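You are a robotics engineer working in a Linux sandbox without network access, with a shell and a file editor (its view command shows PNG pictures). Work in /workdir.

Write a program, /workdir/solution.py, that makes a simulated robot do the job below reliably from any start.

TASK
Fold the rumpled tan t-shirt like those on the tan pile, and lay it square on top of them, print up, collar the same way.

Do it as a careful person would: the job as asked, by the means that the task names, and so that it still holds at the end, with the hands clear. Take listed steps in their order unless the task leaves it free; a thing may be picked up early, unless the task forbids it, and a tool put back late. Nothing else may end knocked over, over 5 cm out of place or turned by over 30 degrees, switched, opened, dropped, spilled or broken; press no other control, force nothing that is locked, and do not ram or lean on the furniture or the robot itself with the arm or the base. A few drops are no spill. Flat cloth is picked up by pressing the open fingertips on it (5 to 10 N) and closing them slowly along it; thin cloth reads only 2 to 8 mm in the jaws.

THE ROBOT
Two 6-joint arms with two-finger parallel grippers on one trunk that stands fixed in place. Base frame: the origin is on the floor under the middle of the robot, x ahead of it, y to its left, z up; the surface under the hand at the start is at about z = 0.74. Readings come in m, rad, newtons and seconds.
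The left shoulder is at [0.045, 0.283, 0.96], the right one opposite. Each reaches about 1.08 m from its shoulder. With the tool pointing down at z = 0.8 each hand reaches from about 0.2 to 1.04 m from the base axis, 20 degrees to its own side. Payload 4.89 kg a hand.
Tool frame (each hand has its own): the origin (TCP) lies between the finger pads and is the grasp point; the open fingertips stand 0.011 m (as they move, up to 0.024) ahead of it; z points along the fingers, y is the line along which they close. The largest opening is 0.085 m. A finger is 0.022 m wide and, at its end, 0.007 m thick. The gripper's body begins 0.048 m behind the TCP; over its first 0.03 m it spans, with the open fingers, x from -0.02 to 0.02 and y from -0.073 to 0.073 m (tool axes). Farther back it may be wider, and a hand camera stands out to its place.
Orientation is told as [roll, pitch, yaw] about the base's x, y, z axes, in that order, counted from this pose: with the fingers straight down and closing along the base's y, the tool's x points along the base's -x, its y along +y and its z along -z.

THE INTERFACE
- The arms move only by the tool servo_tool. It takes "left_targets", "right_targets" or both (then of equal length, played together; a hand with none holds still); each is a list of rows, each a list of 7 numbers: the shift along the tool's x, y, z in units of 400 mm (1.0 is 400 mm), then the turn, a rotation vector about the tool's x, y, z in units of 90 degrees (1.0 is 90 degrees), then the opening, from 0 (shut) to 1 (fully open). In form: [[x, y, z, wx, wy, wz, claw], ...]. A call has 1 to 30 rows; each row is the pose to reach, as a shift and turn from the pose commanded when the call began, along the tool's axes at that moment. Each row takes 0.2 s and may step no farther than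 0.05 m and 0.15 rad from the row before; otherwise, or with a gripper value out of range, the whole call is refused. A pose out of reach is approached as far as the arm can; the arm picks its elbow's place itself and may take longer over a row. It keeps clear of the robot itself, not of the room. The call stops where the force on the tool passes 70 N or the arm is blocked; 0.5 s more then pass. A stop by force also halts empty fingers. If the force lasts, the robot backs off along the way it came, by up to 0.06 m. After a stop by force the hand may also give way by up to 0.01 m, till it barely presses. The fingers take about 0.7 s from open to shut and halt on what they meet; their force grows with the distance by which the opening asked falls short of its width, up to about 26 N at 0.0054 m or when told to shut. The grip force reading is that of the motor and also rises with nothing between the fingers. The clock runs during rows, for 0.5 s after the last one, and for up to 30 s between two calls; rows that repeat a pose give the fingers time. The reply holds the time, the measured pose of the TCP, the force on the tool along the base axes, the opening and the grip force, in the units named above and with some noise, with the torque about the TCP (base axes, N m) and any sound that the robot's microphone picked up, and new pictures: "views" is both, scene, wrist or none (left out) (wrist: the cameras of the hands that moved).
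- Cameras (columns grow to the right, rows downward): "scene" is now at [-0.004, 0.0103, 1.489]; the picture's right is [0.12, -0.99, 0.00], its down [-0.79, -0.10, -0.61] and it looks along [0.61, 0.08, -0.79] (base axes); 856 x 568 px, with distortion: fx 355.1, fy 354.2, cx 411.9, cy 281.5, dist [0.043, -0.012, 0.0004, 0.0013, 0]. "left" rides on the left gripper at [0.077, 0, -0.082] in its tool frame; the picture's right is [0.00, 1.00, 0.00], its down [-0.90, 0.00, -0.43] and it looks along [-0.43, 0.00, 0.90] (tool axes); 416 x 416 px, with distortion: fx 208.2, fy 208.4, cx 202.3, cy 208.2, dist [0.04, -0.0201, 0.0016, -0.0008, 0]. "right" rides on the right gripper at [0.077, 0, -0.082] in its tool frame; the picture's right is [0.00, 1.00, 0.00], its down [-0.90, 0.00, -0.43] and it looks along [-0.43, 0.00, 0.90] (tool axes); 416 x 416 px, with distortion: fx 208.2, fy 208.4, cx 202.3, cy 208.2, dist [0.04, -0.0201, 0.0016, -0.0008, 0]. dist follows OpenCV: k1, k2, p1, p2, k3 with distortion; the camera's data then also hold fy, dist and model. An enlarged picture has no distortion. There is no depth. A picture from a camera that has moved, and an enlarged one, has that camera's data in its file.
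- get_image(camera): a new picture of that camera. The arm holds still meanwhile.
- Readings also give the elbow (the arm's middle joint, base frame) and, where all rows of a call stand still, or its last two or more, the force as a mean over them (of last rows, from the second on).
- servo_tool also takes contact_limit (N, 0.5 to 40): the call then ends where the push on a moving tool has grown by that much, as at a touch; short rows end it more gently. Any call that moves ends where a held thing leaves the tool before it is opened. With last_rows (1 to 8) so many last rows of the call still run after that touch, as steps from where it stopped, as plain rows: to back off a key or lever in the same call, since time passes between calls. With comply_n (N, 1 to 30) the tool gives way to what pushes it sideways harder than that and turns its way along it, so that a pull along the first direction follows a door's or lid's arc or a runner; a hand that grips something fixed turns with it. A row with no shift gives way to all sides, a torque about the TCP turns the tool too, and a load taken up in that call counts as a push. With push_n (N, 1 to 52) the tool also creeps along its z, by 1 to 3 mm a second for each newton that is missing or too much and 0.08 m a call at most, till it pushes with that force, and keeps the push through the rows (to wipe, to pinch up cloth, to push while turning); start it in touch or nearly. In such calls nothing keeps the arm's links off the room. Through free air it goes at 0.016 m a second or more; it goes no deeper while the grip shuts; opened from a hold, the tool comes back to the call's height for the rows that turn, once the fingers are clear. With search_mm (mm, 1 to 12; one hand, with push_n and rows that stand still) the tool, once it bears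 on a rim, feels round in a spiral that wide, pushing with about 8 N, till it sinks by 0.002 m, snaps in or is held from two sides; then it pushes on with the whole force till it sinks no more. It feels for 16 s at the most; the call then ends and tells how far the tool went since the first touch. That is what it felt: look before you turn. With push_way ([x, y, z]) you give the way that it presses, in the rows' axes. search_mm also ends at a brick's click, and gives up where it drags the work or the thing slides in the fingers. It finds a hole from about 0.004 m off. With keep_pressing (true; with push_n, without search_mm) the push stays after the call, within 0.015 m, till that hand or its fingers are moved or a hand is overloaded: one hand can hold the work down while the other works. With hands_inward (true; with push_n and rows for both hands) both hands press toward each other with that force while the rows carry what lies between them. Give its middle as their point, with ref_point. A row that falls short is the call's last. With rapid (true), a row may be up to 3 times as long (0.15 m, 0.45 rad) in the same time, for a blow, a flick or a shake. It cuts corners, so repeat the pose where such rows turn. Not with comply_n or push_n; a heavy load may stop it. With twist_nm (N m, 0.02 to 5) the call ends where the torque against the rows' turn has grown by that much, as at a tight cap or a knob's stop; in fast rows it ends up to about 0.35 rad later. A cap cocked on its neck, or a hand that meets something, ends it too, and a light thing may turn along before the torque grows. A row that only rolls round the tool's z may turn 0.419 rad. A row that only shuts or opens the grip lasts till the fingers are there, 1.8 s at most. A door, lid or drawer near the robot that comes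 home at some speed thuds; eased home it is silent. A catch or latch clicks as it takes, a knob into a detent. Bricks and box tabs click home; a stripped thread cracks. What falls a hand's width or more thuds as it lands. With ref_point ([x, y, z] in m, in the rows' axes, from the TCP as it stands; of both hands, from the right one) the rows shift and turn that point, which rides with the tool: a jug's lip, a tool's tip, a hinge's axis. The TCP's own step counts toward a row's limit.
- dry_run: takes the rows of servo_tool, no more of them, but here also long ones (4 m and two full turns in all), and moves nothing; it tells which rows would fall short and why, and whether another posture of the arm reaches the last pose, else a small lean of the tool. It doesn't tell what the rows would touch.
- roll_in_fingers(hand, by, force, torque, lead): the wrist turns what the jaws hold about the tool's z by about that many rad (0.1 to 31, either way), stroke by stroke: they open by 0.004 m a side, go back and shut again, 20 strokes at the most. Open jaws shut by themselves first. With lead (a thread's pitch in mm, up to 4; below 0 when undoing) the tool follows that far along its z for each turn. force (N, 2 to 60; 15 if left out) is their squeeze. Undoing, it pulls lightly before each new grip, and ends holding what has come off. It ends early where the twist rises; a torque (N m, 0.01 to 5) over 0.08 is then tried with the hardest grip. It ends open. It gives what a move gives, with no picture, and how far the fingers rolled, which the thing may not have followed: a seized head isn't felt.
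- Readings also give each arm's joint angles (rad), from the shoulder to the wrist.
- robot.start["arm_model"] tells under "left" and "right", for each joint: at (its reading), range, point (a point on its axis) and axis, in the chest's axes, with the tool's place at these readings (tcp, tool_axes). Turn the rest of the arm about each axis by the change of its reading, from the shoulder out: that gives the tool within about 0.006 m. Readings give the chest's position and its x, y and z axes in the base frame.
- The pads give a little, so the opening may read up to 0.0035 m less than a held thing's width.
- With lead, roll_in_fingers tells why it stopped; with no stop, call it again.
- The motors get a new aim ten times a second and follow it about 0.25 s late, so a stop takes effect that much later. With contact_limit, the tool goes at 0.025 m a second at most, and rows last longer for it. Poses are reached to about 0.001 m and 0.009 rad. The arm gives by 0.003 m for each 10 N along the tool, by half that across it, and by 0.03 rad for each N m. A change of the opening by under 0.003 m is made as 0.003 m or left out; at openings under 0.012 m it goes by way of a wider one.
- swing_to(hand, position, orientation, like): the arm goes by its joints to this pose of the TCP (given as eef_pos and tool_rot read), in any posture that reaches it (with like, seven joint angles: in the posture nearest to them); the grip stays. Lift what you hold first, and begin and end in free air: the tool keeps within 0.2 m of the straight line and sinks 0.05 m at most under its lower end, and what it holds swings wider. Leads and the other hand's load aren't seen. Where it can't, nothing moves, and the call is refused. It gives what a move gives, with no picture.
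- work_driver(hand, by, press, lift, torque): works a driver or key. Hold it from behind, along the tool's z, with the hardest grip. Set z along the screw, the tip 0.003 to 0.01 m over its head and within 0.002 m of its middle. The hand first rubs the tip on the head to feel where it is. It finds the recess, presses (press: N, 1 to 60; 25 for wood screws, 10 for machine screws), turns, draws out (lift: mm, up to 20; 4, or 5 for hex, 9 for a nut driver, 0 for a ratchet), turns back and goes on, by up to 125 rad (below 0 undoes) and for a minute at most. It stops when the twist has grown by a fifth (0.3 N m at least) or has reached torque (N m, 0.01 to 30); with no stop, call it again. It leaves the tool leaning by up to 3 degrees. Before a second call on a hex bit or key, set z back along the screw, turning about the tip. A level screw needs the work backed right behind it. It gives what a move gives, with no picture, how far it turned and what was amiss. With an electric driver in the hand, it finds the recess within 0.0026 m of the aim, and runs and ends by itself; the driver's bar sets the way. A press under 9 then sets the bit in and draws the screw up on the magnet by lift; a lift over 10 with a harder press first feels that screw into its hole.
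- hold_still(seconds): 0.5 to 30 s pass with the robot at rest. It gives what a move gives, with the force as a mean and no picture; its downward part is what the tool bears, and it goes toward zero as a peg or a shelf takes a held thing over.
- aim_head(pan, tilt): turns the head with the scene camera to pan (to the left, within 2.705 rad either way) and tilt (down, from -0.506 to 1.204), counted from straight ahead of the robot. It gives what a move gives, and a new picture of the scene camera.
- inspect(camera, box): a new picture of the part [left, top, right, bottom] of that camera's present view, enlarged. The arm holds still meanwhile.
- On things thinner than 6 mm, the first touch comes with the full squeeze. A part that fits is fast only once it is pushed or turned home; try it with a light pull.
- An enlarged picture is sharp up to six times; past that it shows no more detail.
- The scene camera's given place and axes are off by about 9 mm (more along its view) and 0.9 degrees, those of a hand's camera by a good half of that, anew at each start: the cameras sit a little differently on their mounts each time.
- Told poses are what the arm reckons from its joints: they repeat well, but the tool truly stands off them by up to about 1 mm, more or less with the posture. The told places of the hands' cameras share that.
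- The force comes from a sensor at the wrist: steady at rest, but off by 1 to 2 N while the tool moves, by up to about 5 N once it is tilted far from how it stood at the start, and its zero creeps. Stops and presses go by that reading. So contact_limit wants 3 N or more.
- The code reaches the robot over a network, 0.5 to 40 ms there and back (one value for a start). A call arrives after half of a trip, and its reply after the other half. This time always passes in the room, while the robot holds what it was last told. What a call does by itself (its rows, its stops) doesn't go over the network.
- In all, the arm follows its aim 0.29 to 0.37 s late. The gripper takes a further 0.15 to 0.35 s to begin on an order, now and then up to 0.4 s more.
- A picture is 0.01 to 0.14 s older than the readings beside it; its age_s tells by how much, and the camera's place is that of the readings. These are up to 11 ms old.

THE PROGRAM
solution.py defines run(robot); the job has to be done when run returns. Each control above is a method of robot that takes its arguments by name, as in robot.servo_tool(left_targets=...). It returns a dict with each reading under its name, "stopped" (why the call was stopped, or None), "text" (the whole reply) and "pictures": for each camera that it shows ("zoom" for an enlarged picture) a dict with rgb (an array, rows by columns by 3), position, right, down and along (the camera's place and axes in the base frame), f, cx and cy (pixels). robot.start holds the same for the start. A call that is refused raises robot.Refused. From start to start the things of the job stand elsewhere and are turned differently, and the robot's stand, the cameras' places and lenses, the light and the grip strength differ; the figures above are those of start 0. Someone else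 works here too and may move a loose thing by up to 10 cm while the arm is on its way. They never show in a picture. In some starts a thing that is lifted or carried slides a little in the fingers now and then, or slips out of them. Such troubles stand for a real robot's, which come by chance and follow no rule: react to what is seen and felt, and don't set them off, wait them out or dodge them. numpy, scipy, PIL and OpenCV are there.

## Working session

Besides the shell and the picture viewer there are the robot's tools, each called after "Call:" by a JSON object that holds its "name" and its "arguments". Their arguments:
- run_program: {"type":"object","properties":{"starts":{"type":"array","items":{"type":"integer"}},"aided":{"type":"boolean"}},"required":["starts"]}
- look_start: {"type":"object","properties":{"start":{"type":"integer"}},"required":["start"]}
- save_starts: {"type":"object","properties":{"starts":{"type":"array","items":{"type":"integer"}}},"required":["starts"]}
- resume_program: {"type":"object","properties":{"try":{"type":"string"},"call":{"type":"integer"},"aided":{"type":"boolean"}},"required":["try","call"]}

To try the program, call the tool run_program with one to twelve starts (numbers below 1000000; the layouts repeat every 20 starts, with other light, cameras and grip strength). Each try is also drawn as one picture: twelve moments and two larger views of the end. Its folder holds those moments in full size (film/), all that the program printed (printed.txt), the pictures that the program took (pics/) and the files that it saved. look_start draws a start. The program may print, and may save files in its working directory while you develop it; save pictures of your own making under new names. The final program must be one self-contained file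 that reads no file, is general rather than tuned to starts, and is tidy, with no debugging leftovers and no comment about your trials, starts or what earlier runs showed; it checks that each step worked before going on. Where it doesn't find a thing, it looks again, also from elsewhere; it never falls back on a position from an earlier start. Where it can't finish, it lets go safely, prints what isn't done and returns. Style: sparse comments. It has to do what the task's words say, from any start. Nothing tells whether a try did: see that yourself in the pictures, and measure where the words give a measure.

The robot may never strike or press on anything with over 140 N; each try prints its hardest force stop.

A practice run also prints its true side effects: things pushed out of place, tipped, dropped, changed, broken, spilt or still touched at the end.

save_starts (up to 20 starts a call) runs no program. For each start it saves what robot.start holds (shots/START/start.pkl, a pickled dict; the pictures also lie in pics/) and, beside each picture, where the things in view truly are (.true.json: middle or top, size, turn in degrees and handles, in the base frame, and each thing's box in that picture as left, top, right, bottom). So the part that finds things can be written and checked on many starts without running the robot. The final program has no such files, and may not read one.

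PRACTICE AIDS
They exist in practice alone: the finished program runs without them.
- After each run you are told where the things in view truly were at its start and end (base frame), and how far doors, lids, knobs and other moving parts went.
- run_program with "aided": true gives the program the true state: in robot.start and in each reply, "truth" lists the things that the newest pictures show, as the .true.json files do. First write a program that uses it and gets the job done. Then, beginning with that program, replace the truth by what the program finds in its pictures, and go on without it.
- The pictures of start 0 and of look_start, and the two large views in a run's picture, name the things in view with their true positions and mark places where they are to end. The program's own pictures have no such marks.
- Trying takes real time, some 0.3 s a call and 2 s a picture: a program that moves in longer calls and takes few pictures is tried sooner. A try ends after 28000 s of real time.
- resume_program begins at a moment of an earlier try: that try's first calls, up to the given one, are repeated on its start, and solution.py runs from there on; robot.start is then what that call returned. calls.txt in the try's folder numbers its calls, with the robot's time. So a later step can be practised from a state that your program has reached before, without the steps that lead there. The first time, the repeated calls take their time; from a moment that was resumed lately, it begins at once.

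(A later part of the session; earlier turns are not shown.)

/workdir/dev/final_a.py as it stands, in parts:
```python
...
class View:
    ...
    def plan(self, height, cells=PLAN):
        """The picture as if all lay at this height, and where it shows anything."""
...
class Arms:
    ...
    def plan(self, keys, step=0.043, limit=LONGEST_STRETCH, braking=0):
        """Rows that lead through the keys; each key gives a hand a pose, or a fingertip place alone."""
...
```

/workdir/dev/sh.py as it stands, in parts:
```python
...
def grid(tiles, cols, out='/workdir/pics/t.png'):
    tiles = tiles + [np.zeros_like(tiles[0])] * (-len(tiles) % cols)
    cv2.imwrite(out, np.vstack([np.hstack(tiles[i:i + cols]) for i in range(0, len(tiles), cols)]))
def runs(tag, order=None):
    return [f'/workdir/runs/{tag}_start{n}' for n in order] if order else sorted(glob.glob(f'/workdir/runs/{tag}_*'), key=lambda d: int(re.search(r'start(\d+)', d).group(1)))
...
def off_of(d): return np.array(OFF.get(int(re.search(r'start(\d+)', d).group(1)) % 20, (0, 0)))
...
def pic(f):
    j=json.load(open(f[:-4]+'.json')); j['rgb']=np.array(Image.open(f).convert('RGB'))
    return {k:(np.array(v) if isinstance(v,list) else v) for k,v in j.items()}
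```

```bash
cd /workdir && cmp solution.py dev/final_a.py && wc -l solution.py && cat dev/p_job.py
```

```text
1066 solution.py


# The job: spread the shirt, turn it over with one side folded in, fold the other side, halve it, stack it.

SHIRT_LENGTH, HALF_BODY = 0.688, 0.235
FOLDED_WIDTH = 0.264
ALONG_BODY = np.arange(0.1, 0.63, 0.04)
TOLERANCE = 0.025
LEFT_REACH = 1.088


def camera_over(xy, height, yaw):
    """The pose in which a hand's camera, at this height, has the place amid what it sees beside the fingers."""
    return at(xy + (0.077 - 0.1 * height) * unit(yaw), height - 0.082 - FINGERTIP), down(yaw)


def through(key, ways, parts=5):
    keys = [key(*ways[0])]
    for a, b in zip(ways, ways[1:]):
        keys += [key(*(x + t * (y - x) for x, y in zip(a, b))) for t in np.arange(1, parts + 1) / parts]
    return keys


class Job:
    def __init__(self, robot):
        self.robot, self.arms = robot, Arms(robot)
        self.mounts = {camera: np.zeros(6) for camera in CAMERAS}
        self.table = self.pile = self.shirt = None
        self.last_seen = vec(0, 0)

    def scene(self):
        picture = self.robot.inspect(camera="scene", box=self.box)["pictures"]["zoom"]
        return View("scene", picture, self.mounts["scene"])

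    def hand_views(self, hands):
        return [View(hand, self.arms.now["pictures"][hand], self.mounts[hand]) for hand in hands]

    def views_from(self, **places):
        """Each place is x, y, height and yaw of a hand's camera."""
        self.arms.travel({hand: camera_over(place[:2], *place[2:]) for hand, place in places.items()}, views="wrist")
        return self.hand_views(places)

    def survey(self, pan):
        picture = self.robot.aim_head(pan=pan, tilt=0.92)["pictures"]["scene"]
        cols, rows = View("scene", picture, np.zeros(6)).pixels(vec((0.25, -0.8), (0.25, 0.55), (1.1, -0.8), (1.1, 0.55)), 0)
        size = vec(*picture["rgb"].shape[1::-1]) - 1
        self.box = np.clip([(cols.min(), rows.min()), (cols.max(), rows.max())], 0, size).astype(int).ravel().tolist()
        views = self.views_from(left=(0.45, 0.26 + pan + 0.12, 0.5, 0), right=(0.45, -0.28 + pan + 0.12, 0.5, 0))
        views.insert(0, self.scene())
        table = Table(views[0])
        corner = vec(table.near, table.left, 0, 0)
        for left, right in (((0.33, -0.28, 0.36, -1.3), (0.28, -0.74, 0.36, 1.3)),
                            ((0.38, -0.28, 0.42, -2.7), (0.35, -0.97, 0.42, 2.2)),
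                            ((0.28, -0.44, 0.33, -0.5), (0.23, -0.89, 0.36, 0.3))):
            views += self.views_from(left=corner + left, right=corner + right)
        self.mounts = fit_mounts(views)
        self.table = Table(views[0])
        self.find_pile(views)

    def find_pile(self, views):
        blocks = patches(grown(grown(self.table.cloth(views, 0.02), -0.04), 0.04), 0.05)
        expect(blocks, "the pile is not in sight")
        block = max(blocks, key=lambda b: b.sum() / np.prod(cv2.minAreaRect(np.argwhere(b).astype("f4"))[1]))
        self.pile = self.measure_pile(PLAN[block].mean(0, dtype=float), views)

    def measure_pile(self, middle, views):
        return Pile(self.table, self.views_from(right=(*middle, 0.5, QUARTER))[0], views, middle)

    def pile_drift(self, view):
        return drift(self.pile.view, view, polygon(self.pile.corners()), self.pile.height)

    def sightings(self):
        """Looks for the shirt from one place after another, and gives its shape whenever it is seen."""
        table, self.shirt = self.table, None
        for x, y, height in ((0.4, 0, 0.5), (0.28, -0.08, 0.44), (0.5, 0.05, 0.44)):
            views = self.views_from(left=(table.near + x, table.left + y - 0.19, height, -QUARTER),
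                                    right=(table.near + x, table.left + y - 0.66, height, QUARTER))
            self.views = [self.scene(), *views]
            moved = self.pile_drift(self.views[0])
            if moved.any():
                self.pile = self.measure_pile(self.pile.corners().mean(0) + moved, self.views)
            pieces = patches(table.cloth(self.views) & ~grown(polygon(self.pile.corners()), 0.03), 0.02)
            if pieces:
                self.shirt = Shape(pieces[0])
                yield self.shirt
        expect(self.shirt, "the shirt is not in sight")

    def look(self, near):
        """The frame at the collar, which should be near the one given, if any."""
        for shirt in self.sightings():
            collar = shirt.collar(near)
            if collar:
                return collar
        expect(near, "the collar is hidden")
        u, v = near.uv(self.shirt.outline)
        front = v[abs(u) < 0.1].min(initial=1)
        expect(abs(front) < 0.04, "the collar is not where it was laid")
        return Frame(near.xy(0, front), near.heading)

    def approach(self, spots, opening):
        fingers = [xy + way * (opening / 2 + 0.007) * axes[:2, 1] for xy, axes in spots.values() for way in (1, -1)]
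        expect(self.table.bears(fingers).all(), "the shirt lies at the table's edge")
        self.arms.hover(spots, opening)
        if drift(self.views[0], self.scene(), self.shirt.mask, 0.006).any():
            raise Missed("the shirt has been moved")

    def take(self, spots, opening=0.035, **options):
        self.approach(spots, opening)
        try:
            self.arms.pinch(**options)
        except Interrupted as stop:
            raise Missed(f"a pinch was stopped: {stop}") from None
        if self.arms.holding() != HANDS:
            raise Missed("a pinch caught no cloth")

    def carry(self, *keys, **options):
        self.arms.move(*keys, **options)
        expect(self.arms.holding() == HANDS, "the shirt slipped out of the fingers")

    def put_down(self):
        """Opens the hands; what they hold is first lowered, and trailed onto the table if it hangs."""
        arms, table = self.arms, self.table
        holding = arms.holding() if arms.opening == 0 else ()
        if any(arms.tip(hand)[2] > TABLE + 0.2 for hand in holding):
            middle = np.mean([arms.tip(hand)[:2] for hand in holding], 0)
            to_centre = vec(table.near + 0.33, table.left - 0.41) - middle
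            way = vec(0.2, -0.09 if holding == HANDS else -0.27)
            with suppress(Interrupted):
                arms.move({hand: (at((0.5, 0.62 * SIDE[hand]), 0.4), down(-1.0)) for hand in HANDS if hand not in holding},
                          {hand: (arms.tip(hand) + flat(to_centre - way), down(-1.0)) for hand in holding},
                          {hand: at(arms.tip(hand) + flat(to_centre + way), 0.03) for hand in holding})
        high = [hand for hand in holding if arms.tip(hand)[2] > TABLE + 0.045]
        if high:
            with suppress(Interrupted):
                arms.move({hand: at(arms.tip(hand), 0.03) for hand in high}, contact_limit=8)
        arms.let_go(max(0.025, arms.opening))

    def tauten(self, stride, widest):
        """Draws the left hand away until the cloth between the hands just pulls; gives their distance."""
        arms = self.arms
        way = arms.tip("left") - arms.tip("right")
        strides, way = int((widest - length(way)) / stride), way / length(way)
        arms.stay(3)
        slack = (arms.force("right") - arms.force("left")) @ way / 2
        for _ in range(strides):
            self.carry({"left": arms.tip("left") + stride * way}, rest=2)
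            if (arms.force("right") - arms.force("left")) @ way / 2 - slack > 1.5:
                break
        return length(arms.tip("left") - arms.tip("right"))

    def lay_crosswise(self, x, y, span, stride, widest, centred=False):
        """Hangs the shirt taut between the hands and trails it toward the robot, till the right hand is at x, y."""
        def key(x, height):
            right = y - centred * span / 2
            return {hand: (at((x, across), height), down(-QUARTER)) for hand, across in zip(HANDS, (right + span, right))}

        way, top = self.arms.tip("left") - self.arms.tip("right"), self.table.far - 0.085
        first = at(self.arms.tip("right"), 0.1)
        lifted = {"left": first + span * flat(way) / length(way[:2]), "right": first}
        self.carry(lifted, key(top - 0.1, 0.42), key(top, 0.53))
        span = self.tauten(stride, widest)
        self.carry(key(x + 0.41, 0.39), key(x + 0.075, 0.06), key(x, 0.016))
        self.arms.let_go(0.02, {hand: vec(-0.025, 0, 0) for hand in HANDS})

    def shake_out(self, directions):
        """Stretches the shirt between its corners in these two directions and lays it down again."""
        shirt, table, spots = self.shirt, self.table, {}
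        for hand, direction in zip(HANDS, directions):
            ring = shirt.outline[table.bears(shirt.outline, 0.012) & (length(shirt.outline - ARM_BASE[hand][:2]) < 0.99)]
            expect(len(ring), "the shirt is out of reach")
            corner = ring[np.argmax(ring @ unit(direction))]
            inward = unit(angle_of(PLAN[shirt.mask & (length(PLAN - corner) < 0.06)].mean(0) - corner))
            spots[hand] = corner + 0.028 * inward, closing_along(inward, -0.8)
        span = length(spots["left"][0] - spots["right"][0])
        if span < 0.2:
            raise Missed("the corners lie too close together")
        self.take(spots)
        span = np.clip(span - 0.03, 0.22, 0.6)
        self.lay_crosswise(max(0.38, table.near + 0.09), table.left - 0.39, span, 0.02, 0.74, centred=True)

    def open_up(self, swerve):
        """Gives the frame at the collar once the shirt lies crosswise and print up; till then it is shaken out."""
        shirt, before = next(self.sightings()), self.last_seen
        self.last_seen = shirt.middle
        guesses = [Frame(shirt.middle + 0.23 * unit(heading), heading) for heading in np.arange(-np.pi, np.pi, 0.15)]
        printed = self.pile.find_print(self.views, guesses, 0.48, 0.18)
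        crosswise = Frame(shirt.corner(unit(-QUARTER)), -QUARTER)
        collar, changed = shirt.collar(crosswise), length(shirt.middle - before) > 0.004
        if changed and printed and abs(printed.heading) < 1.9:
            return printed if printed.heading < -1.1 else self.spread(printed, None)
        if changed and collar and not printed and shirt.area > 0.15:
            return self.turn_over(collar, crosswise)
        side, apart = shirt.ends() - QUARTER, QUARTER
        if shirt.area > 0.14:
            side, apart = QUARTER * round(side / QUARTER), 0.87
        self.shake_out(side + swerve + vec(apart, -apart))
        raise Trouble("the shirt does not lie open")

    def shoulder(self, collar, u, usual_yaw):
        inner, middle, outer = (self.shirt.edge(collar.xy(u + d, 0.1), collar.ahead) for d in (-0.015, 0, 0.015))
        return middle - 0.019 * collar.ahead, closing_along(outer - inner, usual_yaw)

    def hem_corner(self, frame, side, inset, back):
        """A place by the hem's corner, so far inside the side edge and the hem."""
        corner = self.shirt.corner(side * frame.left - frame.ahead)
        hem = self.shirt.edge(corner - 0.03 * side * frame.left, -frame.ahead)
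        return self.shirt.edge(hem + back * frame.ahead, side * frame.left) - inset * side * frame.left

    def spread(self, collar, _):
        """Lifts the shirt by its shoulders and lays it out at full length."""
        table, spots = self.table, {}
        collar.heading = wrap(collar.heading)
        expect(abs(collar.heading) < 1.9, "the collar lies toward the robot")
        for hand, widest in (("left", 0.19), ("right", 0.13)):
            us = np.arange(0.07, widest + 0.01, 0.02)
            unfolded = self.shirt.depth(collar.xy(SIDE[hand] * (us + 0.03), 0.8 * us)) > 0
            spots[hand] = self.shoulder(collar, SIDE[hand] * max(us[unfolded], default=0.07), collar.heading)
        self.take(spots, 0.04)
        held = {hand: collar.uv(xy) for hand, (xy, _) in spots.items()}
        yaws = {hand: wrap(angle_of(axes[:, 1]) - QUARTER - collar.heading) for hand, (_, axes) in spots.items()}

        def key(xy, height, heading, slope, tilt):
            frame, poses = Frame(xy, heading), {}
            for hand, (u, v) in held.items():
                lower = v - held["right"][1]
                tip = at(frame.xy(u - 0.008 * SIDE[hand], lower * np.cos(slope)), height - lower * np.sin(slope))
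                poses[hand] = tip, turned(down(heading + yaws[hand]), flat(frame.left), -tilt)
            return poses

        goal = Frame(vec(table.near + 0.42, table.left - 0.715), np.radians(-62))
        self.carry(*through(key, [(collar.xy(0, held["right"][1]), 0.08, np.clip(collar.heading, -0.6, 0.8), 0.3, 0.15),
                                  (goal.xy(0.07, 0.4), 0.36, -0.42, QUARTER, 0.4),
                                  (goal.xy(0, 0.66), 0.73, goal.heading, QUARTER, 0.5)]))
        self.carry(*through(key, [(goal.xy(0, 0.56), 0.63, goal.heading, QUARTER, 0.5),
                                  (goal.xy(0, 0.09), 0.09, goal.heading, 0.9, 0.4),
                                  (goal.origin, 0.016, goal.heading, 0, 0.2)]))
        self.arms.let_go()
        return Frame(goal.xy(0, -held["right"][1]), goal.heading)

    def turn_over(self, collar, laid):
        """Hangs the shirt from the line of its first fold and lays it print down, with that side folded in."""
        table, shirt, body = self.table, self.shirt, Frame(collar.origin, laid.heading)
        corner = shirt.corner(body.left - body.ahead)
        ring = shirt.outline[abs(length(shirt.outline - corner) - 0.097) < 0.002]
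        on_hem = ring[np.argmin(ring @ (body.left + body.ahead))]
        hem = on_hem + 0.042 * unit(angle_of(corner - on_hem) - QUARTER)
        u = next((u for u in (0.139, 0.12) if shirt.depth(collar.xy(u + 0.012, 0.07)) > 0), 0.1)
        shoulder = self.shoulder(collar, u, body.heading)[0]
        expect(length(hem - shoulder) > 0.5 and body.uv(corner)[0] > 0.05, "the shirt is not spread out")
        spots = {"left": (hem, closing_along(corner - on_hem, body.heading)), "right": (shoulder, down(body.heading))}
        self.take(spots, force=9)
        goal = Frame(vec(max(0.512, table.near + 0.198), table.left - 0.812), -QUARTER)
        span = min(length(hem - shoulder), 0.595)
        self.lay_crosswise(goal.origin[0] - u + 0.015, goal.origin[1] + 0.056, span, 0.01, span + 0.085)
        return goal

    def fold_side(self, collar, laid):
        """Folds the far side in, with its sleeve."""
        shirt, frame = self.shirt, Frame(collar.origin, laid.heading)
        frame = Frame(frame.origin, frame.heading - np.polyfit(ALONG_BODY, shirt.side(frame, -1, ALONG_BODY), 1)[0])
        near, tip = shirt.side(frame, -1, ALONG_BODY), shirt.corner(frame.left + 0.3 * frame.ahead)
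        hem = self.hem_corner(frame, 1, 0.012, 0.02)
        expect(not self.pile.find_print(self.views, [frame]), "the print is still on top")
        expect(np.ptp(near) < 0.04 and abs(near.mean() + FOLDED_WIDTH / 2) < 0.04, "the first side is not folded straight")
        expect(length(hem - frame.xy(HALF_BODY, SHIRT_LENGTH - 0.02)) < 0.08, "the shirt does not lie flat")
        expect(frame.uv(tip)[0] > 0.3, "the sleeve is tucked under")
        crease = near.mean() + np.clip(-2 * near.mean(), FOLDED_WIDTH - 0.01, FOLDED_WIDTH + 0.004)
        sleeve = self.shoulder(frame, min(frame.uv(tip)[0] - 0.028, 0.31), -1.0)
        twists = {"left": 0, "right": -2 * wrap(angle_of(sleeve[1][:, 1]) - QUARTER - frame.heading)}
        spots = {"left": (hem, down(frame.heading)), "right": sleeve}
        self.take(spots)
        keys = [{} for _ in range(8)]
        for hand, (xy, axes) in spots.items():
            u, v = frame.uv(xy)
            loose = u - crease - 0.0175 * abs(axes[:2, 1] @ frame.left) - 0.007
            for key, angle in zip(keys, np.linspace(0, np.pi, 9)[1:]):
                across = crease + np.cos(angle) * (u - crease if angle < QUARTER else loose)
                along = v + SIDE[hand] * 0.006 * np.sqrt(abs(np.sin(angle)))
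                height = 0.4 * loose * np.sin(angle) + 0.022 * min(1, angle)
                key[hand] = at(frame.xy(across, along), height), turned(axes, UP, twists[hand] * angle / np.pi)
        self.carry(*keys, step=0.03)
        self.arms.let_go()
        return frame

    def fold_in_half(self, collar, laid):
        """Takes the shoulders over the corners of the hem, which brings the print on top."""
        arms, shirt, frame = self.arms, self.shirt, Frame(collar.origin, laid.heading)
        left, right = shirt.side(frame, 1, ALONG_BODY), shirt.side(frame, -1, ALONG_BODY)
        expect(abs(left - right - FOLDED_WIDTH).max() < 0.06, "the sides are not folded in evenly")
        skew, u = np.polyfit(ALONG_BODY, (left + right) / 2, 1)
        frame = Frame(frame.xy(u, 0), frame.heading - skew)
        slant, spots, inward, hems = 0.2, {}, {}, {}
        for hand, side in SIDE.items():
            inward[hand] = -np.cos(slant) * side * frame.left - np.sin(slant) * frame.ahead
            corner = shirt.edge(frame.xy(shirt.side(frame, side, [0.07])[0] - 0.02 * side, 0.1), frame.ahead)
            spots[hand] = corner + 0.005 * side * frame.left - 0.017 * frame.ahead, closing_along(inward[hand], 0.5 * side)
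            hems[hand] = shirt.edge(self.hem_corner(frame, side, 0.015, 0.025), -frame.ahead) + 0.015 * side * frame.left
        self.take(spots, 0.033, towards=inward, thickness=0.006)
        held = {hand: frame.uv(arms.tip(hand)[:2]) for hand in HANDS}
        collar_v = frame.uv((hems["left"] + hems["right"]) / 2)[1] + 0.08
        keys = [{} for _ in range(10)]
        for hand, (u, v) in held.items():
            lean = -0.25 * frame.ahead if hand == "left" else 0.2 * frame.left
            for key, angle in zip(keys, np.linspace(0, np.pi, 11)[1:]):
                t = (1 - np.cos(angle)) / 2
                xy = frame.xy(u + 0.002 * SIDE[hand], v + t * (collar_v + 0.004 - 2 * v))
                yaw = frame.heading + QUARTER + SIDE[hand] * (QUARTER - slant) * (1 - angle / QUARTER)
                height = 0.14 * np.sin(angle) + 0.022 * min(1, angle)
                key[hand] = at(xy, height), turned(down(yaw), flat(lean), t * length(lean))
        self.carry(*keys, step=0.035)
        arms.let_go(0.02, {hand: 0.025 * flat(np.cos(slant) * side * frame.left - np.sin(slant) * frame.ahead)
                           for hand, side in SIDE.items()})
        self.hems = {"left": hems["right"], "right": hems["left"]}
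        return Frame(frame.xy(0, collar_v), wrap(frame.heading + np.pi))

    def draw_nearer(self, frame, size):
        """Slides the folded shirt toward the pile, with the fingertips pressed on it by the fold."""
        arms, upright = self.arms, down(frame.heading + np.pi)
        self.approach({hand: (frame.xy(0.1 * side, size - 0.035), turned(upright, flat(frame.ahead), -0.16 * side))
                       for hand, side in SIDE.items()}, 0.013)
        arms.press(9, 0.008)
        arms.move({hand: arms.tip(hand) - flat(0.135 * frame.ahead) for hand in HANDS}, step=0.012, push_n=9)
        arms.let_go(0.013)

    def take_all_layers(self, frame, slant, tilt):
        """Scoops up the hem's corners with the shoulders on them; gives where they are held."""
        arms, bite, opening = self.arms, 0.043, 0.071
        hems = {hand: frame.uv(corner) for hand, corner in self.hems.items()}
        v = max(v for _, v in hems.values()) + 0.013
        spots, inward = {}, {}
        for hand, side in SIDE.items():
            inward[hand] = -np.cos(slant) * side * frame.left - np.sin(slant) * frame.ahead
            axes = turned(closing_along(inward[hand], frame.heading + np.pi), np.cross(flat(inward[hand]), UP), tilt)
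            xy = frame.xy(hems[hand][0], v) + (bite - opening / 2) * inward[hand]
            spots[hand] = np.maximum(xy, (self.table.near + opening / 2 + 0.02, -np.inf)), axes
        self.take(spots, opening, towards=inward, force=10, thickness=0.003 + opening / 2 * np.sin(tilt))
        tips = {hand: arms.tip(hand) for hand in HANDS}
        lift = [{hand: tip + up * UP + flat(together * inward[hand] - back * frame.ahead) for hand, tip in tips.items()}
                for up, back, together in ((0.006, 0, 0), (0.025, 0, 0), (0.08, 0.07, 0.025))]
        self.carry(*lift[1:], step=0.03, limit=0.8, views="wrist")
        self.views = self.hand_views(HANDS)
        stays = [self.table.cloth([view])[polygon(frame.box(u - 0.002 * side, u - 0.02 * side, v - 0.001, v + 0.011))].mean()
                 for view, side, (u, v) in zip(self.hand_views(HANDS), SIDE.values(), hems.values())]
        self.note("lifted", bite, np.round(stays, 2).tolist(), [c.round(4).tolist() for c in self.hems.values()])
        if max(stays) > 0.6:
            self.carry(*lift[1::-1], step=0.03, limit=0.8)
            self.drop_corners(frame)
            raise Missed("the hem stays behind")
        return [frame.uv(tips[hand][:2]) for hand in HANDS]

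    def drop_corners(self, frame, pull=0):
        """Lets go of the corners; with pull, the right hand stays on and first draws the cloth so far its way."""
        arms, outward = self.arms, {hand: flat(side * frame.left) for hand, side in SIDE.items()}
        sweep = {hand: (0.027 + 0.03 * arms.pose(hand)[1][:, 2] @ out) * out + 0.01 * UP for hand, out in outward.items()}
        if pull > 0.006:
            arms.let_go(0.03, {"left": sweep.pop("left")}, 0.05)
            arms.opening = 0
            arms.move({"right": arms.tip("right") - flat(pull * frame.left)}, step=0.01)
        arms.let_go(0.03, sweep, 0.05)

    def stack(self, collar, laid):
        """Takes all layers at the corners beside the collar and lays the shirt on the pile."""
        pile, frame = self.pile, Frame(collar.origin, laid.heading)
        stations = np.arange(0.08, 0.3, 0.03)
        frame.origin = frame.xy(np.mean([self.shirt.side(frame, side, stations) for side in (1, -1)]), 0)
        size = frame.uv(self.shirt.edge(frame.origin, -frame.ahead))[1]
        expect(pile.find_print(self.views, [frame]), "the print is not on top")
        expect(abs(size - pile.length) < 0.04, "the shirt is not folded to the size of the pile")
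        moved, laid.origin = collar.origin - laid.origin, collar.origin
        if length(moved) > 0.04:
            self.hems = {hand: corner + moved for hand, corner in self.hems.items()}
        if length(self.hems["right"] - ARM_BASE["right"][:2]) > 0.965:
            self.draw_nearer(frame, size)
            raise Missed("the far corner is out of reach")
        slant, tilt = 0.15, 0.14
        left, right = self.take_all_layers(frame, slant, tilt)
        us, v = {"left": left[0] + 0.002, "right": right[0] - 0.002}, (left[1] + right[1]) / 2
        hang = size - v
        log("HELD", left, right, "size", size)

        def key(xy, height, heading, out_left, ahead_left, out_right, ahead=0):
            """The last four angles lean the hands."""
            travel, poses = Frame(xy, heading), {}
            for hand, out in (("left", out_left), ("right", out_right)):
                axes = turned(down(heading + np.pi - SIDE[hand] * slant), flat(travel.ahead), -SIDE[hand] * out)
                axes = turned(axes, flat(travel.left), ahead_left * (hand == "left") - ahead)
                poses[hand] = at(travel.xy(us[hand], 0), height), axes
            return poses

        top = Frame(pile.frame.xy(-0.005, (pile.length - size) / 2 - 0.002), pile.frame.heading)
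        top.origin += self.pile_drift(self.scene())
        out = top.xy(us["left"], v) - ARM_BASE["left"][:2]
        short = out * max(0, 1 - LEFT_REACH / length(out))
        end = top.xy(0, v) - short
        top.origin -= 0.5 * (short @ top.ahead) * top.ahead
        log("SHORT", short)
        over = [(frame.xy(0, v + 0.17), 0.215, frame.heading - 0.05, tilt, 0, tilt),
                (frame.xy(0, 0.35), hang + 0.04, frame.heading - 0.35, tilt, 0, 0.1),
                (top.xy(0.32, size - 0.1), hang + pile.height + 0.07, top.heading + 0.5, 0.4, 0.3, 0),
                (top.xy(0, size + 0.035), hang + pile.height + 0.055, top.heading, 0.6, 0.6, 0)]
        onto = [(top.xy(0, size + 0.035), hang + pile.height, top.heading, 0.6, 0.6, 0, 0),
                (end - 0.014 * top.ahead, pile.height + 0.07, top.heading, 0.5, 0, 0.45, 0.55),
                (end, pile.height + 0.024, top.heading, 0.5, 0, 0.45, 0.55)]
        self.carry(*through(key, over), limit=0.8, braking=6, rest=4)
        self.carry(*through(key, onto), step=0.03, limit=0.802)
        self.drop_corners(top, -1.4 * short @ top.left)

    def attempt(self, step, laid):
        """Looks at what the last step has laid, and does the next one."""
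        for tries_left in (3, 2, 1, 0):
            try:
                return step(self.look(laid), laid)
            except Missed as missed:
                log("MISSED", missed)
                if not tries_left:
                    raise
                self.put_down()

    def fold_and_stack(self, swerve):
        laid = self.attempt(self.spread, None) if swerve is None else self.open_up(swerve)
        for step in (self.turn_over, self.fold_side, self.fold_in_half, self.stack):
            laid = self.attempt(step, laid)

    def check_pile(self):
        before, table = self.pile, self.table
        self.views = self.views_from(left=(table.near + 0.3, table.left - 0.19, 0.5, -QUARTER),
                                     right=(table.near + 0.3, table.left - 0.66, 0.5, QUARTER))
        self.views.insert(0, self.scene())
        now = self.measure_pile(before.corners().mean(0), self.views)
        u, v = before.frame.uv(now.corners()) - np.array(before.frame.uv(before.corners()))
        log("CHECK", now.height, now.width, now.length, u.round(3), v.round(3))
        expect(now.height > before.height + 0.005, "the shirt is not on the pile")
        printed = before.find_print([now.above], [before.frame], 0.5, height=now.height)
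        expect(printed, "the print does not lie like that of the pile")
        expect(abs(np.r_[u, v]).max() < TOLERANCE, "the shirt does not lie square on the pile")
```

```bash
cd /workdir && cat dev/judge.py && cat dev/final.py && ls dev && ls -d */ | head -60
```

```text
import sys
exec(open('/workdir/dev/sh.py').read())
T=[]; res=.001
for d in runs(sys.argv[1]):
    off=off_of(d); fs=sorted(glob.glob(d+'/pics/*_right.png')); P=[pic(f) for f in fs]
    over=[p for p in P if np.linalg.norm(p['position'][:2]-off-(.516,-.563))<.09 and p['position'][2]>1.2]
    X,Y=np.meshgrid(.73-res*np.arange(440),-.375-res*np.arange(370),indexing='ij'); cells=(np.dstack([X,Y])+off).astype('f4')
    def sil(p,h):
        im=View('right',p,np.zeros(6)).plan(h,cells)[0]; t=tint(im); lo=np.median(t[5:25,60:300]); hi=np.median(t[330:370,100:270])
        m=(t>(lo+hi)/2)|(im.min(-1)>215); m[:,350:]=False; m[415:]=False
        m=cv2.morphologyEx(ndimage.binary_fill_holes(m).astype('u1'),cv2.MORPH_OPEN,np.ones((5,5),'u1'))
        n,l,s,_=cv2.connectedComponentsWithStats(m); return im,(l==l[220,185])
    a,ma=sil(over[0],.033); b,mb=sil(over[-1],.047)
    out=cv2.distanceTransform((~ma).astype('u1'),cv2.DIST_L2,5)[mb].max()
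    w=lambda m:(np.median(m[120:380].sum(1)),m.any(1).sum())
    print(d[-8:],'beyond pile %.0f mm'%out,'pile',w(ma),'now',w(mb))
    im=b[...,::-1].astype('f4'); im=np.clip(im*min(2,200/np.percentile(im[...,1],90)),0,255).astype('u1').copy()
    cv2.drawContours(im,cv2.findContours(ma.astype('u1'),cv2.RETR_EXTERNAL,cv2.CHAIN_APPROX_NONE)[0],-1,(255,255,0),1)
    cv2.putText(im,d.split('start')[-1],(4,16),0,.6,(255,255,255)); T.append(im)
grid(T,4)
import re
s=''.join(open(f'/workdir/dev/p_{n}.py').read() for n in 'base see pile move job run'.split())
s=re.sub(r'^ *(log|self\.note)\(.*\n','',s,flags=re.M)
s=s.replace('        self.views = self.hand_views(HANDS)\n','').replace('except Missed as missed:','except Missed:')
open('/workdir/solution.py','w').write(s)
build.sh
cal.py
e1.py
e2.py
e3.py
e4.py
fake.py
fake2.py
fake3.py
fake4.py
final.py
final_a.py
h_dev.py
judge.py
kin.py
last_r14.py
lib.py
old14_job.py
old14_move.py
old14_pile.py
old14_run.py
old14_see.py
old15_job.py
old15_move.py
old15_pile.py
old15_run.py
old15_see.py
old16_job.py
old16_move.py
old16_pile.py
old16_run.py
old16_see.py
old18_job.py
old18_move.py
old18_pile.py
old18_run.py
old18_see.py
old_job10.py
old_job12.py
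old_job13.py
old_job6.py
old_job7.py
old_job8.py
old_move12.py
old_see8.py
p_base.py
p_job.py
p_move.py
p_pile.py
p_run.py
p_see.py
r0.py
r10.py
r11.py
r12.py
r13.py
r14.py
r15.py
r16.py
r17.py
r18.py
r6.py
r7.py
r8.py
r9.py
sh.py
sheet.py
t_cal.py
t_see.py
trace.py
viz.py
dev/
pics/
runs/
shots/
start0/
```

```bash
cd /workdir && python dev/judge.py 029 && grep -n "FOLDED_WIDTH" solution.py
```

```text
start200 beyond pile 16 mm pile (np.float64(278.0), np.int64(360)) now (np.float64(290.0), np.int64(372))
start201 beyond pile 23 mm pile (np.float64(276.0), np.int64(363)) now (np.float64(302.0), np.int64(379))
start202 beyond pile 26 mm pile (np.float64(274.0), np.int64(361)) now (np.float64(298.5), np.int64(370))
start203 beyond pile 23 mm pile (np.float64(281.0), np.int64(366)) now (np.float64(307.0), np.int64(377))
start204 beyond pile 14 mm pile (np.float64(273.0), np.int64(357)) now (np.float64(286.0), np.int64(362))
start206 beyond pile 20 mm pile (np.float64(281.0), np.int64(367)) now (np.float64(300.0), np.int64(376))
start207 beyond pile 23 mm pile (np.float64(277.0), np.int64(364)) now (np.float64(302.0), np.int64(374))
start208 beyond pile 18 mm pile (np.float64(271.0), np.int64(351)) now (np.float64(292.0), np.int64(354))
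start209 beyond pile 21 mm pile (np.float64(276.0), np.int64(360)) now (np.float64(293.0), np.int64(366))
start210 beyond pile 15 mm pile (np.float64(277.0), np.int64(361)) now (np.float64(287.5), np.int64(369))
start211 beyond pile 29 mm pile (np.float64(280.0), np.int64(367)) now (np.float64(313.0), np.int64(387))
start212 beyond pile 14 mm pile (np.float64(270.0), np.int64(354)) now (np.float64(281.0), np.int64(354))
623:FOLDED_WIDTH = 0.264
881:        expect(np.ptp(near) < 0.04 and abs(near.mean() + FOLDED_WIDTH / 2) < 0.04, "the first side is not folded straight")
884:        crease = near.mean() + np.clip(-2 * near.mean(), FOLDED_WIDTH - 0.01, FOLDED_WIDTH + 0.004)
906:        expect(abs(left - right - FOLDED_WIDTH).max() < 0.06, "the sides are not folded in evenly")
```

View /workdir/pics/t.png

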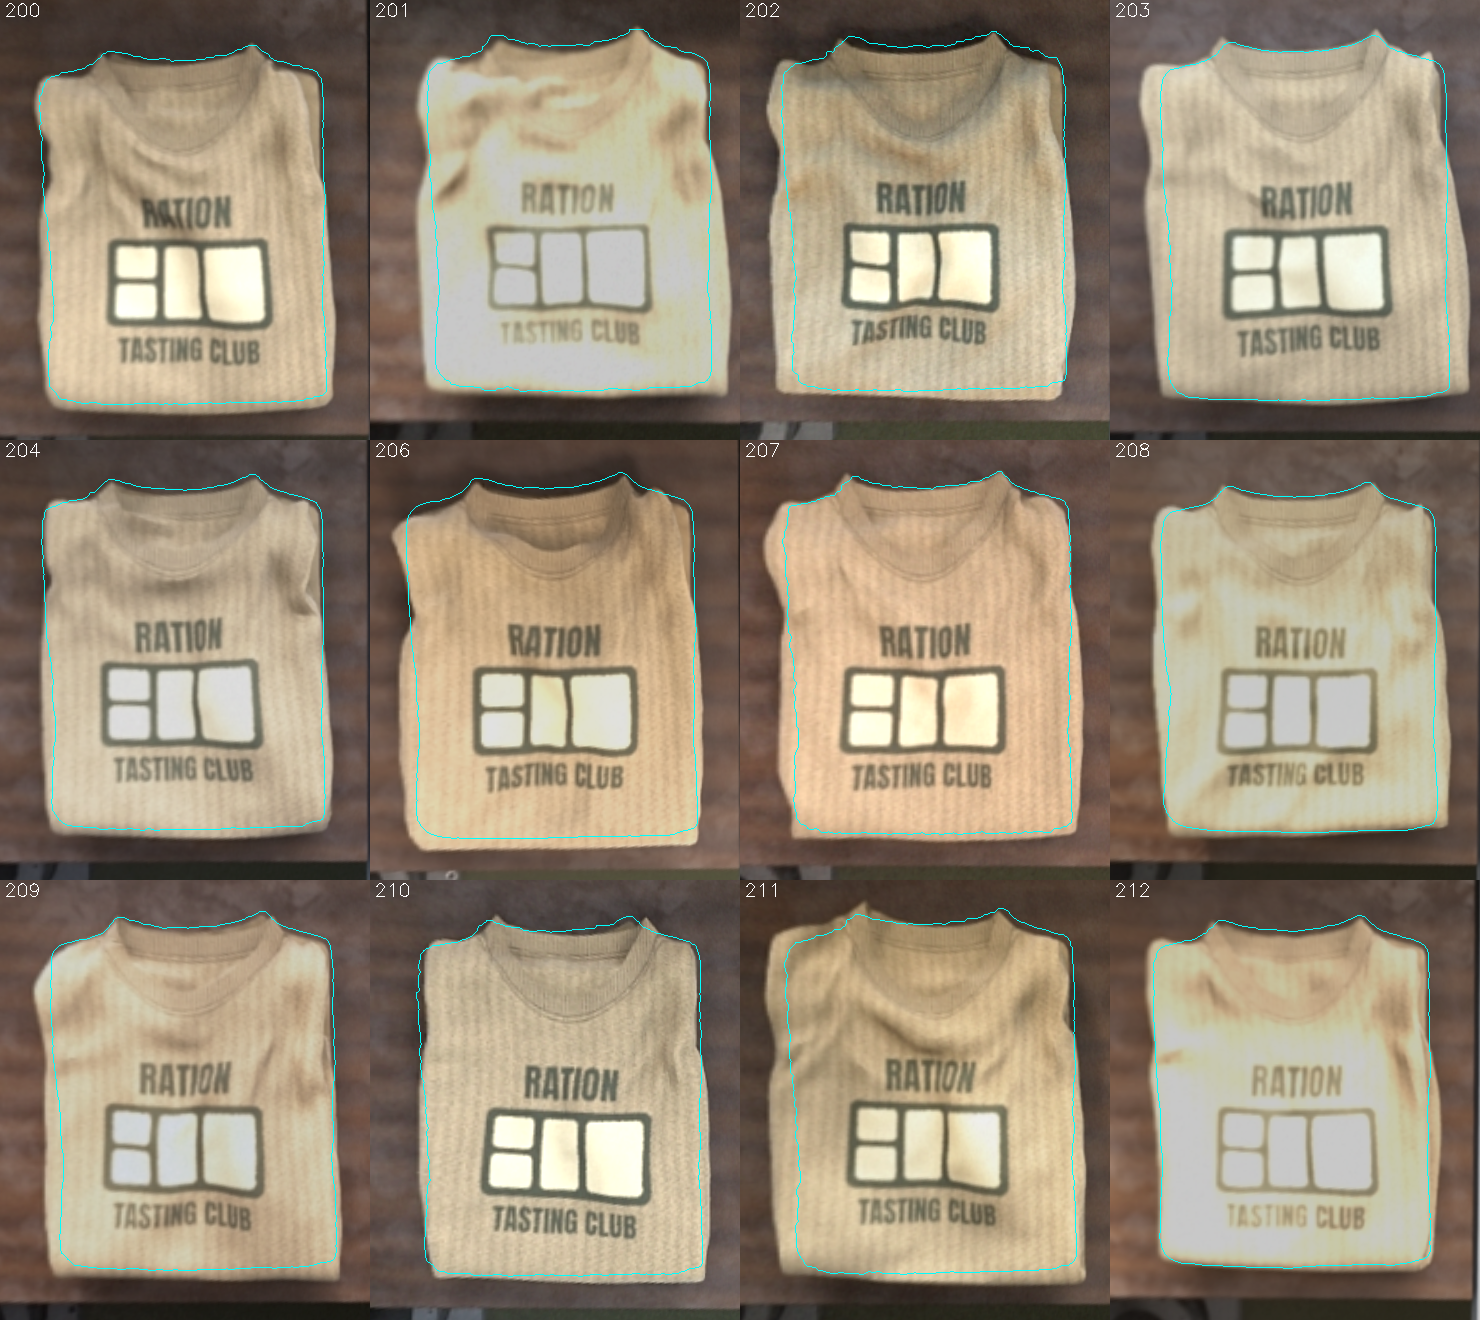

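```bash
cd /workdir && cat dev/sh.py && ls runs | tail -14 && d=$(ls -d runs/*029*211* | head -1) && echo $d && ls $d $d/pics | head -120
```

```text
import sys, glob, os, re, pickle, ast
exec(open('/workdir/dev/p_base.py').read() + open('/workdir/dev/p_see.py').read())
OFF = {5: (.05, -.05), 9: (.05, -.05), 6: (.05, 0), 10: (0, .05), 11: (0, -.05), 12: (.1, .1), 18: (.1, .05), 19: (.1, 0), 7: (.1, 0), 14: (.1, .05)}
def views(d, k):
    L = pickle.load(open(f'{d}/look_{k}.pkl', 'rb'))
    return [View(c, p, L['mounts'][c]) for c, p in L['views']]
def tile(d, k, xr, yr, res, cam=0, h=0.006, spots=True):
    n = int(re.search(r'start(\d+)', d).group(1)) % 20; off = np.array(OFF.get(n, (0, 0)))
    X, Y = np.meshgrid(xr[1] - res * np.arange(round((xr[1] - xr[0]) / res)), yr[1] - res * np.arange(round((yr[1] - yr[0]) / res)), indexing='ij')
    cells = (np.dstack([X, Y]) + off).astype('f4')
    if not os.path.exists(f'{d}/look_{k}.pkl'): return np.zeros(X.shape + (3,), 'u1')
    im = views(d, k)[cam].plan(h, cells)[0][..., ::-1].astype('f4')
    im = np.clip(im * min(2, 200 / np.percentile(im[..., 1], 90)), 0, 255).astype('u1')
    px = lambda p: tuple(((np.array([xr[1], yr[1]]) + off - p) / res)[::-1].round().astype(int).tolist())
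    for line in open(d + '/log.txt') if spots else ():
        if line.startswith(f'SPOTS {k} '):
            for x, y, a in ast.literal_eval(line.split(' ', 2)[2]):
                cv2.line(im, px(vec(x, y) - .0175 * unit(a)), px(vec(x, y) + .0175 * unit(a)), (0, 0, 255), 1)
    if yr[0] < -.6 and h > .02:
        cv2.rectangle(im, px(off + (.516 + .186, -.563 + .143)), px(off + (.516 - .186, -.563 - .143)), (255, 255, 0), 1)
    cv2.putText(im, f"{os.path.basename(d).replace('_start', ' ')} #{k}", (4, im.shape[0] - 5), 0, .5, (255, 255, 255))
    return im
def grid(tiles, cols, out='/workdir/pics/t.png'):
    tiles = tiles + [np.zeros_like(tiles[0])] * (-len(tiles) % cols)
    cv2.imwrite(out, np.vstack([np.hstack(tiles[i:i + cols]) for i in range(0, len(tiles), cols)]))
def runs(tag, order=None):
    return [f'/workdir/runs/{tag}_start{n}' for n in order] if order else sorted(glob.glob(f'/workdir/runs/{tag}_*'), key=lambda d: int(re.search(r'start(\d+)', d).group(1)))
ORDER = [0, 1, 2, 3, 4, 8, 13, 15, 5, 12, 19, 10]
def table_of(d):
    L = pickle.load(open(f'{d}/look_0.pkl', 'rb'))
    S = [View(c, p, L['mounts'][c]) for c, p in pickle.load(open(f'{d}/survey.pkl', 'rb'))]
    t = Table(S[0]); t.cloth(S, .02); return t
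def off_of(d): return np.array(OFF.get(int(re.search(r'start(\d+)', d).group(1)) % 20, (0, 0)))
def shape_of(d, k, t=None, h=.003):
    t = t or table_of(d); o = off_of(d)
    pile = polygon(o + [(.3, -.74), (.73, -.74), (.73, -.395), (.3, -.395)])
    return Shape(patches(t.cloth(views(d, k), h) & ~pile, .02)[0])
def variants(d): return ast.literal_eval(open(d + '/log.txt').readline())
import json
from PIL import Image
def pic(f):
    j=json.load(open(f[:-4]+'.json')); j['rgb']=np.array(Image.open(f).convert('RGB'))
    return {k:(np.array(v) if isinstance(v,list) else v) for k,v in j.items()}
028_start94
028_start98
029_start200
029_start201
029_start202
029_start203
029_start204
029_start206
029_start207
029_start208
029_start209
029_start210
029_start211
029_start212
runs/029_start211
runs/029_start211:
calls.txt
film
film.png
pics
printed.txt
solution.py

runs/029_start211/pics:
000_left.json
000_left.png
000_right.json
000_right.png
000_scene.json
000_scene.png
001_scene.json
001_scene.png
002_left.json
002_left.png
002_right.json
002_right.png
003_zoom.json
003_zoom.png
004_left.json
004_left.png
004_right.json
004_right.png
005_left.json
005_left.png
005_right.json
005_right.png
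007_left.json
007_left.png
007_right.json
007_right.png
008_right.json
008_right.png
010_left.json
010_left.png
010_right.json
010_right.png
011_zoom.json
011_zoom.png
014_zoom.json
014_zoom.png
025_left.json
025_left.png
025_right.json
025_right.png
027_zoom.json
027_zoom.png
030_zoom.json
030_zoom.png
048_left.json
048_left.png
048_right.json
048_right.png
050_zoom.json
050_zoom.png
053_zoom.json
053_zoom.png
062_left.json
062_left.png
062_right.json
062_right.png
064_zoom.json
064_zoom.png
066_zoom.json
066_zoom.png
077_left.json
077_left.png
077_right.json
077_right.png
078_zoom.json
078_zoom.png
081_zoom.json
081_zoom.png
088_left.json
088_left.png
088_right.json
088_right.png
089_zoom.json
089_zoom.png
097_left.json
097_left.png
097_right.json
097_right.png
098_left.json
098_left.png
098_right.json
098_right.png
100_zoom.json
100_zoom.png
101_right.json
101_right.png
```

```bash
cd /workdir && cat > dev/stages.py <<'EOF'
import sys
exec(open('/workdir/dev/sh.py').read())
T=[]; res=.002
for d in runs(sys.argv[1], [int(a) for a in sys.argv[2:]] or None):
    off=off_of(d); fs=sorted(glob.glob(d+'/pics/*_zoom.png'))
    X,Y=np.meshgrid(1.0-res*np.arange(350),.45-res*np.arange(420),indexing='ij'); cells=(np.dstack([X,Y])+off).astype('f4')
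    for i in (5,7,9):
        im=View('scene',pic(fs[i]),np.zeros(6)).plan(.005,cells)[0][...,::-1].astype('f4')
        im=np.clip(im*min(2,200/np.percentile(im[...,1],90)),0,255).astype('u1').copy()
        cv2.putText(im,d.split('start')[-1],(4,16),0,.6,(255,255,255)); T.append(im)
grid(T,3)
EOF
python dev/stages.py 029 211 203 201 212 204
```

```text
(no output)
```

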